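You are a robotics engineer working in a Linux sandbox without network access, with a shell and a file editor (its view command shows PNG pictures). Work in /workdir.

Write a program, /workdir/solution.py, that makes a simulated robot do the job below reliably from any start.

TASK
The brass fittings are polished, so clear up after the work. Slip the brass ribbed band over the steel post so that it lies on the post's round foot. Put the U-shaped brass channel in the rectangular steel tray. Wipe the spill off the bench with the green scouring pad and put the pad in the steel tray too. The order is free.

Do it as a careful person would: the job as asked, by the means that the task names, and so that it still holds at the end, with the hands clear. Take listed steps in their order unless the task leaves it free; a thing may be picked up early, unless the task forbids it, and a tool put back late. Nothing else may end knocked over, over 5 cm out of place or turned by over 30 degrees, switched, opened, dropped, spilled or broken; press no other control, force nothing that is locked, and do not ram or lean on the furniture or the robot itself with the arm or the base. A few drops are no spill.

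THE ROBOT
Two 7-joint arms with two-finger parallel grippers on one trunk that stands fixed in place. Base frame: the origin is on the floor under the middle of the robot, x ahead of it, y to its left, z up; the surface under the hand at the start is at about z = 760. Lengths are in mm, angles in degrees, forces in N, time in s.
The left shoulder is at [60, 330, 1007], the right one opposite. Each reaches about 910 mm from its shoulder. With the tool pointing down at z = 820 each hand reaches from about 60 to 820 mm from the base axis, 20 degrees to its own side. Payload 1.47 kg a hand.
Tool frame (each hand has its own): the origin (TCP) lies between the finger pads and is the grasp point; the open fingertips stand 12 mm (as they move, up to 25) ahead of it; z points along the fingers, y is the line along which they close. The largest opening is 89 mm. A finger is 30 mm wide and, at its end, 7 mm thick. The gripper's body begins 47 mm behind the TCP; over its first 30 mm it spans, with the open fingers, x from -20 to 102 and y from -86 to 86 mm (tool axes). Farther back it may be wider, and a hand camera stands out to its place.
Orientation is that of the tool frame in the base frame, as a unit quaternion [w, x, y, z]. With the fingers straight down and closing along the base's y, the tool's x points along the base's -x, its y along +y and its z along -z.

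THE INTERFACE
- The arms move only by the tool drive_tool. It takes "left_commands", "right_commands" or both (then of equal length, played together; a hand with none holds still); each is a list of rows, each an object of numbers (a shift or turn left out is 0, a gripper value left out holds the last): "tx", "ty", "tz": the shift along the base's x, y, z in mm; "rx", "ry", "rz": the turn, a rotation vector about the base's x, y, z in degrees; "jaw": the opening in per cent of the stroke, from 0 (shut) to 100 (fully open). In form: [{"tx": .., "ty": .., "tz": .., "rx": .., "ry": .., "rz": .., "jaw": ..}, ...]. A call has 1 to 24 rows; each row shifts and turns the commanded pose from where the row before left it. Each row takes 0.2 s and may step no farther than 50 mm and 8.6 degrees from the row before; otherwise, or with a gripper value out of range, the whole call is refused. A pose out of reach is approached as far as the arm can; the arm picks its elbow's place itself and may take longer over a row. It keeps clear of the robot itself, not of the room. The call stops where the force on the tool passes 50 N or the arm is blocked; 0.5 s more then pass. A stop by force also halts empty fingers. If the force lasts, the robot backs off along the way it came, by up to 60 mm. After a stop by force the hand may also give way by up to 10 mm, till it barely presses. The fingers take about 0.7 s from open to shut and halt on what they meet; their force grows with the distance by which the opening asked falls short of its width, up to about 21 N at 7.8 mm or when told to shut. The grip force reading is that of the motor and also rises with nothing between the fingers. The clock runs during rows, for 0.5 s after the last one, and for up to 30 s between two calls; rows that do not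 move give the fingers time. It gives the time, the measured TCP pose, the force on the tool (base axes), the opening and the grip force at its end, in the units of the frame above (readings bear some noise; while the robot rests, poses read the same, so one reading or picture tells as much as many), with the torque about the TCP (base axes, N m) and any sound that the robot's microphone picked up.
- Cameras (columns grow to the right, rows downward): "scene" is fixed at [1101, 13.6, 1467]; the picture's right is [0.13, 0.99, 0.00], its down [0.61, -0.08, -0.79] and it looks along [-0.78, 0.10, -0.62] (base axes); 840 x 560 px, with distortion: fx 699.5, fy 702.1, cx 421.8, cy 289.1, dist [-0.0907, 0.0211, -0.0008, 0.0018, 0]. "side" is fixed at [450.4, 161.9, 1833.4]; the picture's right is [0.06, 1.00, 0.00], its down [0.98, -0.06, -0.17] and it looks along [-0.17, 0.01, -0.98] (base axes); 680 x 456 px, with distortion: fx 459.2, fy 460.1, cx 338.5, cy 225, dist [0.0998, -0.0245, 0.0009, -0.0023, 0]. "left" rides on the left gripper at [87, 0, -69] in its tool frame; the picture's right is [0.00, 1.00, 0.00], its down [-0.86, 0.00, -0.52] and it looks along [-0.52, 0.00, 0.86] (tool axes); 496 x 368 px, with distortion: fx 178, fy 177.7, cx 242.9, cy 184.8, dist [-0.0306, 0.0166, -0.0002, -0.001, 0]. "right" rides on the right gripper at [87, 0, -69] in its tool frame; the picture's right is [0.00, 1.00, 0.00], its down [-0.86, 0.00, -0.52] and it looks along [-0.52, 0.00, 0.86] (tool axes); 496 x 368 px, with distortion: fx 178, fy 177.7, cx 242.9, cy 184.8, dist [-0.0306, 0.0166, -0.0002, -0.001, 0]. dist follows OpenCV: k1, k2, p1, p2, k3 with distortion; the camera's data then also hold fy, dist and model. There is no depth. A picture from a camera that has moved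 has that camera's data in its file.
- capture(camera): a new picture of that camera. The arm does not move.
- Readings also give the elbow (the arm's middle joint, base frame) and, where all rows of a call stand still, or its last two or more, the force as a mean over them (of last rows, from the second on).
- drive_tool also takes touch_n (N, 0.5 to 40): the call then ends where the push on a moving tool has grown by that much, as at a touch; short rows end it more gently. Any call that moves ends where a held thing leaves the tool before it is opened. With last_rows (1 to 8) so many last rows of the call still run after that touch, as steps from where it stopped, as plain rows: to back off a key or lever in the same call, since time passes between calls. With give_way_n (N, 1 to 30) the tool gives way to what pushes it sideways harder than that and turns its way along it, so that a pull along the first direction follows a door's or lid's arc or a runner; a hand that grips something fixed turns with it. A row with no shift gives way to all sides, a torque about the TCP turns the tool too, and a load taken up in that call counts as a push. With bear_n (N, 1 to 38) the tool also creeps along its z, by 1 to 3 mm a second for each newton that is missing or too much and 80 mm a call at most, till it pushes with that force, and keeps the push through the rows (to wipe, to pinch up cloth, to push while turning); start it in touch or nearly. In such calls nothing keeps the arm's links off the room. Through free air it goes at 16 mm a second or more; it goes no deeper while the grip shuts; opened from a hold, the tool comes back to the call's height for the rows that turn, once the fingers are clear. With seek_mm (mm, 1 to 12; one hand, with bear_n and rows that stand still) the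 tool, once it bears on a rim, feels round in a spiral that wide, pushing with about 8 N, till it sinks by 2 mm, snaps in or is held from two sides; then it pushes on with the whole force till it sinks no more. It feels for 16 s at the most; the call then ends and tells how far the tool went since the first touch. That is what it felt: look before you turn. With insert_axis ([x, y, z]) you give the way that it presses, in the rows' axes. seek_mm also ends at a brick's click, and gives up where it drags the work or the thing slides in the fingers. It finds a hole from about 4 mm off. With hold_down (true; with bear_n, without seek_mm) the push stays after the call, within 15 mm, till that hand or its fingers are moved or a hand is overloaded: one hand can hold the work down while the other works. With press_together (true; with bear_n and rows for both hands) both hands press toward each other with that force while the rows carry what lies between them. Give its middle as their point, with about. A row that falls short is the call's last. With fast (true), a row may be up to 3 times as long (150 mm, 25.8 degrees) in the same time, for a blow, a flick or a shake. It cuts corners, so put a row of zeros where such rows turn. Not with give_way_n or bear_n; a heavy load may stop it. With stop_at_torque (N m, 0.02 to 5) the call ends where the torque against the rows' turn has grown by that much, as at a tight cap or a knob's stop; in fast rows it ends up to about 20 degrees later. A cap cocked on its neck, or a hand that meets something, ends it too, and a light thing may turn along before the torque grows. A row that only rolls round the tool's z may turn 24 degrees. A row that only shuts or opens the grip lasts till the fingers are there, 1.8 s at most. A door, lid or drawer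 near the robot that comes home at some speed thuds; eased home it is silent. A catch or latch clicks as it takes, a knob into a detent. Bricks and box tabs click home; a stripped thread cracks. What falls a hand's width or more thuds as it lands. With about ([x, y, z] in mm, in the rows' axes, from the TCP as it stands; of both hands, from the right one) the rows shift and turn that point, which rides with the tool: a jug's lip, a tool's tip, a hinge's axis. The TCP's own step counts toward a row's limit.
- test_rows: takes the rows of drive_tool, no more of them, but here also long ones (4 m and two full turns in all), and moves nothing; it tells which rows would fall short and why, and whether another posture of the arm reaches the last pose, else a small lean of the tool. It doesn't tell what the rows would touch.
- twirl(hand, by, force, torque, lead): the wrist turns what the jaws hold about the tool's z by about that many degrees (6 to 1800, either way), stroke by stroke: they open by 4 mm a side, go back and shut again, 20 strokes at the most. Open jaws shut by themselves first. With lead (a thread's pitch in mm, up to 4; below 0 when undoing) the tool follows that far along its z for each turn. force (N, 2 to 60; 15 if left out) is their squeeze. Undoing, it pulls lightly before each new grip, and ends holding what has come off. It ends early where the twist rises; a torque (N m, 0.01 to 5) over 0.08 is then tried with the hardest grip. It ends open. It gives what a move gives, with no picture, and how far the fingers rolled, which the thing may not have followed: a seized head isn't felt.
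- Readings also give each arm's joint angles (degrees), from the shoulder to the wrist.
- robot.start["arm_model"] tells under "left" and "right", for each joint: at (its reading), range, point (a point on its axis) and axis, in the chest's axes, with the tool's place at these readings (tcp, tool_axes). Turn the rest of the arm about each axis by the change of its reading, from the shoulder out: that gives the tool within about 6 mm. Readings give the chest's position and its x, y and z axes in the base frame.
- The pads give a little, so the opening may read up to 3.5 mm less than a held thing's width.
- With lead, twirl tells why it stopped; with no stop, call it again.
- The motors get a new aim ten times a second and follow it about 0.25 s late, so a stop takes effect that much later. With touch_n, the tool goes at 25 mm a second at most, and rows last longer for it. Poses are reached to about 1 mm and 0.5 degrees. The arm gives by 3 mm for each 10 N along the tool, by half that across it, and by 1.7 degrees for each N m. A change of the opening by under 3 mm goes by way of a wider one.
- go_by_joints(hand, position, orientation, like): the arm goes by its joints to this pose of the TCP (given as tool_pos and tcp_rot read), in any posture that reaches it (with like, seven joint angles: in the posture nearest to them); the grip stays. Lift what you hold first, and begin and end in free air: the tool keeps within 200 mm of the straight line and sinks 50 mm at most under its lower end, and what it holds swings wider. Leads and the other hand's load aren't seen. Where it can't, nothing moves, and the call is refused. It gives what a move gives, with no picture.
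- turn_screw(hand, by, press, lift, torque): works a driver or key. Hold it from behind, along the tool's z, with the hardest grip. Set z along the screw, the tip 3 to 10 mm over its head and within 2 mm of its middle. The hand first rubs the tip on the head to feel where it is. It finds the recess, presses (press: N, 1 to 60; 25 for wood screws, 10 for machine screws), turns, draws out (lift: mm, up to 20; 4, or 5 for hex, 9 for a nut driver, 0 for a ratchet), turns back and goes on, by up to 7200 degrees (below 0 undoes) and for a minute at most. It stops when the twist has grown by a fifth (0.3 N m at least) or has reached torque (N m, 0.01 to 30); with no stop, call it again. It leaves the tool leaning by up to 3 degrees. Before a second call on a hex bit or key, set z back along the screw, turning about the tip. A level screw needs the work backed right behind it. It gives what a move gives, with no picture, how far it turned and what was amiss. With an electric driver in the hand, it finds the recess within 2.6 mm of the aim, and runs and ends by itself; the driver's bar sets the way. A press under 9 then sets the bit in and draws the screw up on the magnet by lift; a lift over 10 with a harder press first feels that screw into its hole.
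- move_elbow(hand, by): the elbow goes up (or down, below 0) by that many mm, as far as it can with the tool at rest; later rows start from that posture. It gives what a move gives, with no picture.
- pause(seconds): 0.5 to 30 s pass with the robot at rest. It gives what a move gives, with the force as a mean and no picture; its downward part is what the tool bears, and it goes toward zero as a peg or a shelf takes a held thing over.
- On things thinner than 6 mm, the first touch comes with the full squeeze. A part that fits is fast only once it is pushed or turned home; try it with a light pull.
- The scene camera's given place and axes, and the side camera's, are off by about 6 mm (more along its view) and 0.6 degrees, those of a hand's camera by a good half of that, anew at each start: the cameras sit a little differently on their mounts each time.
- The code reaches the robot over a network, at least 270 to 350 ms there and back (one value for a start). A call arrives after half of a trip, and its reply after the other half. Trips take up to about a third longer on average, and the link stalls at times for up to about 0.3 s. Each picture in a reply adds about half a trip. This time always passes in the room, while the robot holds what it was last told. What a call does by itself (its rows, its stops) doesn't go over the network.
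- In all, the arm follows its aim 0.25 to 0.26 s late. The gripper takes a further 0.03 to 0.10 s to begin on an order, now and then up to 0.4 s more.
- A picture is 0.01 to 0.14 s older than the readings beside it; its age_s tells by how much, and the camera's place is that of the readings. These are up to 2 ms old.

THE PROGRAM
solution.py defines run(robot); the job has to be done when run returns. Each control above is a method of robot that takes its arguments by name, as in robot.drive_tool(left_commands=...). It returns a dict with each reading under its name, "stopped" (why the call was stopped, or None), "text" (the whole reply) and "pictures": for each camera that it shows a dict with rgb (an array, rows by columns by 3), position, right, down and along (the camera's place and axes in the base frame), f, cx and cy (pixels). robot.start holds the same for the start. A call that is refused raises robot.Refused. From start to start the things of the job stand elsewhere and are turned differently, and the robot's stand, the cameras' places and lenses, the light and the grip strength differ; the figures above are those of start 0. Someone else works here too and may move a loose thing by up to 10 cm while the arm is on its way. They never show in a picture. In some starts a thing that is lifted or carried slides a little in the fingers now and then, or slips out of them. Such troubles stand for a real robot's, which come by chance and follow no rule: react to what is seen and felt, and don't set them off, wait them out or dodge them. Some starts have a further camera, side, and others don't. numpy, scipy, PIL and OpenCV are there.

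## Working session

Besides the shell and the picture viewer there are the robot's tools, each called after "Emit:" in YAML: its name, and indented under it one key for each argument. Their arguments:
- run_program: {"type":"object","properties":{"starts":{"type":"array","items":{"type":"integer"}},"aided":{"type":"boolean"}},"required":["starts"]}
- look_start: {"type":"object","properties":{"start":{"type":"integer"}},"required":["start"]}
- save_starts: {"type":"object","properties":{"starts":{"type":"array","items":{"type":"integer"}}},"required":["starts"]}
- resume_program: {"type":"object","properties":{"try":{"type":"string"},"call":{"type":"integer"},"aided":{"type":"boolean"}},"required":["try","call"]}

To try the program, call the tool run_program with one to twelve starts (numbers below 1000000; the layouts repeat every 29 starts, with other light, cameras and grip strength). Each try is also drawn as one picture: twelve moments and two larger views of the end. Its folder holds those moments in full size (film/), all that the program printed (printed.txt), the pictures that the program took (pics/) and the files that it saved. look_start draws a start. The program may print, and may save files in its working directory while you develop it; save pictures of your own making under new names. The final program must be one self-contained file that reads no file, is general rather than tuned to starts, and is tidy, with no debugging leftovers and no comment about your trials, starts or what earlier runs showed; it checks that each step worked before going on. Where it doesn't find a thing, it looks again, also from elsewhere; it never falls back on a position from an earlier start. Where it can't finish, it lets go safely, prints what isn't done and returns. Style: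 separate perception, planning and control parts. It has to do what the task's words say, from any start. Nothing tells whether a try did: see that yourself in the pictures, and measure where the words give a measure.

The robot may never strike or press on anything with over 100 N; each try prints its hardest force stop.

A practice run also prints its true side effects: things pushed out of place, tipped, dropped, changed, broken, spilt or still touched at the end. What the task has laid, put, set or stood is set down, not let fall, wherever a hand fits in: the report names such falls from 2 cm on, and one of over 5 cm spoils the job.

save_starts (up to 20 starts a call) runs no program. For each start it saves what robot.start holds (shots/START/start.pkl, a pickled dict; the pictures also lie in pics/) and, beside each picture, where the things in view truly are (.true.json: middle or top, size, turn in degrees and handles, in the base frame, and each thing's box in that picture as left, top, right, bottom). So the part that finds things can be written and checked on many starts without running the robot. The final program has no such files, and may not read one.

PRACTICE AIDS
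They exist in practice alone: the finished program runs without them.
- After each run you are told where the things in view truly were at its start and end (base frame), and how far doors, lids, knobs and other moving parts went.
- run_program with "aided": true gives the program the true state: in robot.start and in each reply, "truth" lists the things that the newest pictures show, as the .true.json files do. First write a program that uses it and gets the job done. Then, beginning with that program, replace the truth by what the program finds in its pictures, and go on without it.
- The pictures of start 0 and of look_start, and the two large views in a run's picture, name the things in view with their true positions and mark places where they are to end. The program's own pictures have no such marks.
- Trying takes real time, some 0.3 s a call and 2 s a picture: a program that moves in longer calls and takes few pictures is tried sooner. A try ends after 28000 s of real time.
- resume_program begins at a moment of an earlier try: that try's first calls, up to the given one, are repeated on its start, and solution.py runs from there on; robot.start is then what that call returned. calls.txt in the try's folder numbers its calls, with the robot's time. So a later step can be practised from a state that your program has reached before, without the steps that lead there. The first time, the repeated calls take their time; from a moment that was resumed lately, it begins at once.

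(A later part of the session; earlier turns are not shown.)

View /workdir/viz/wipe_check.png

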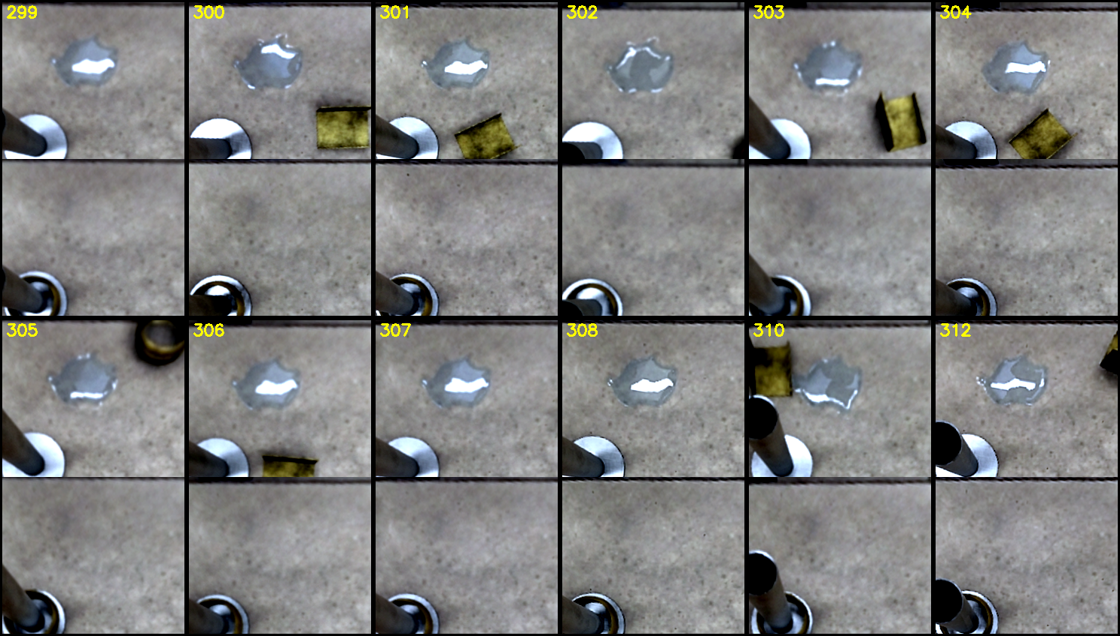

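View /workdir/viz/end_check.png

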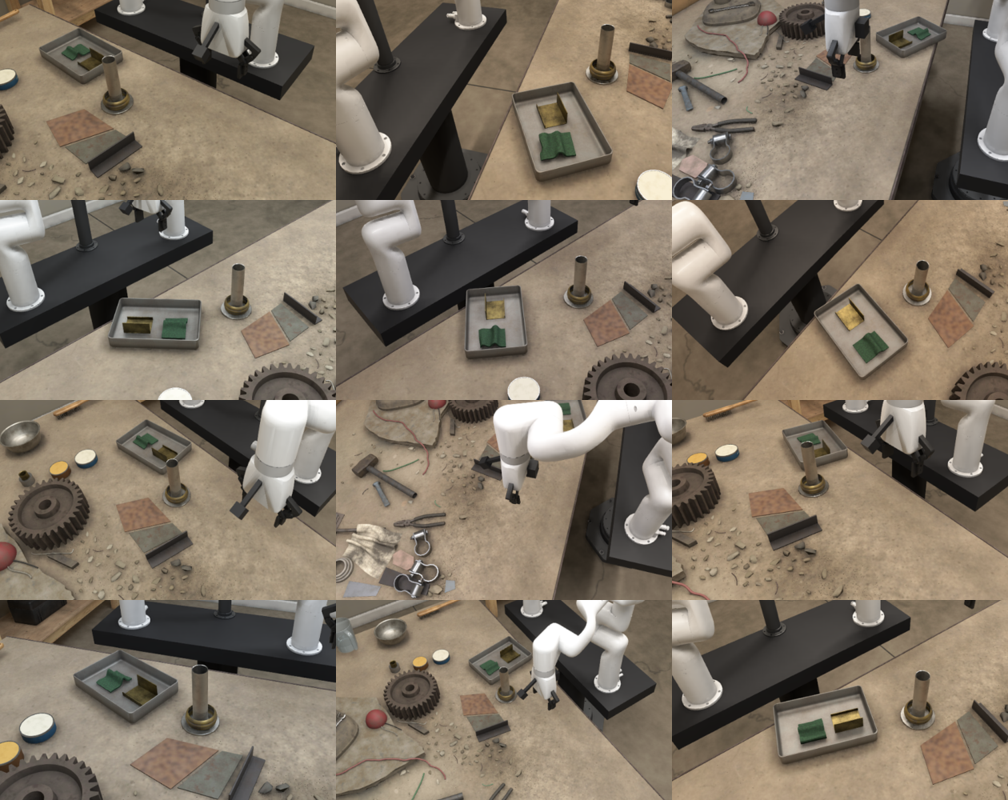

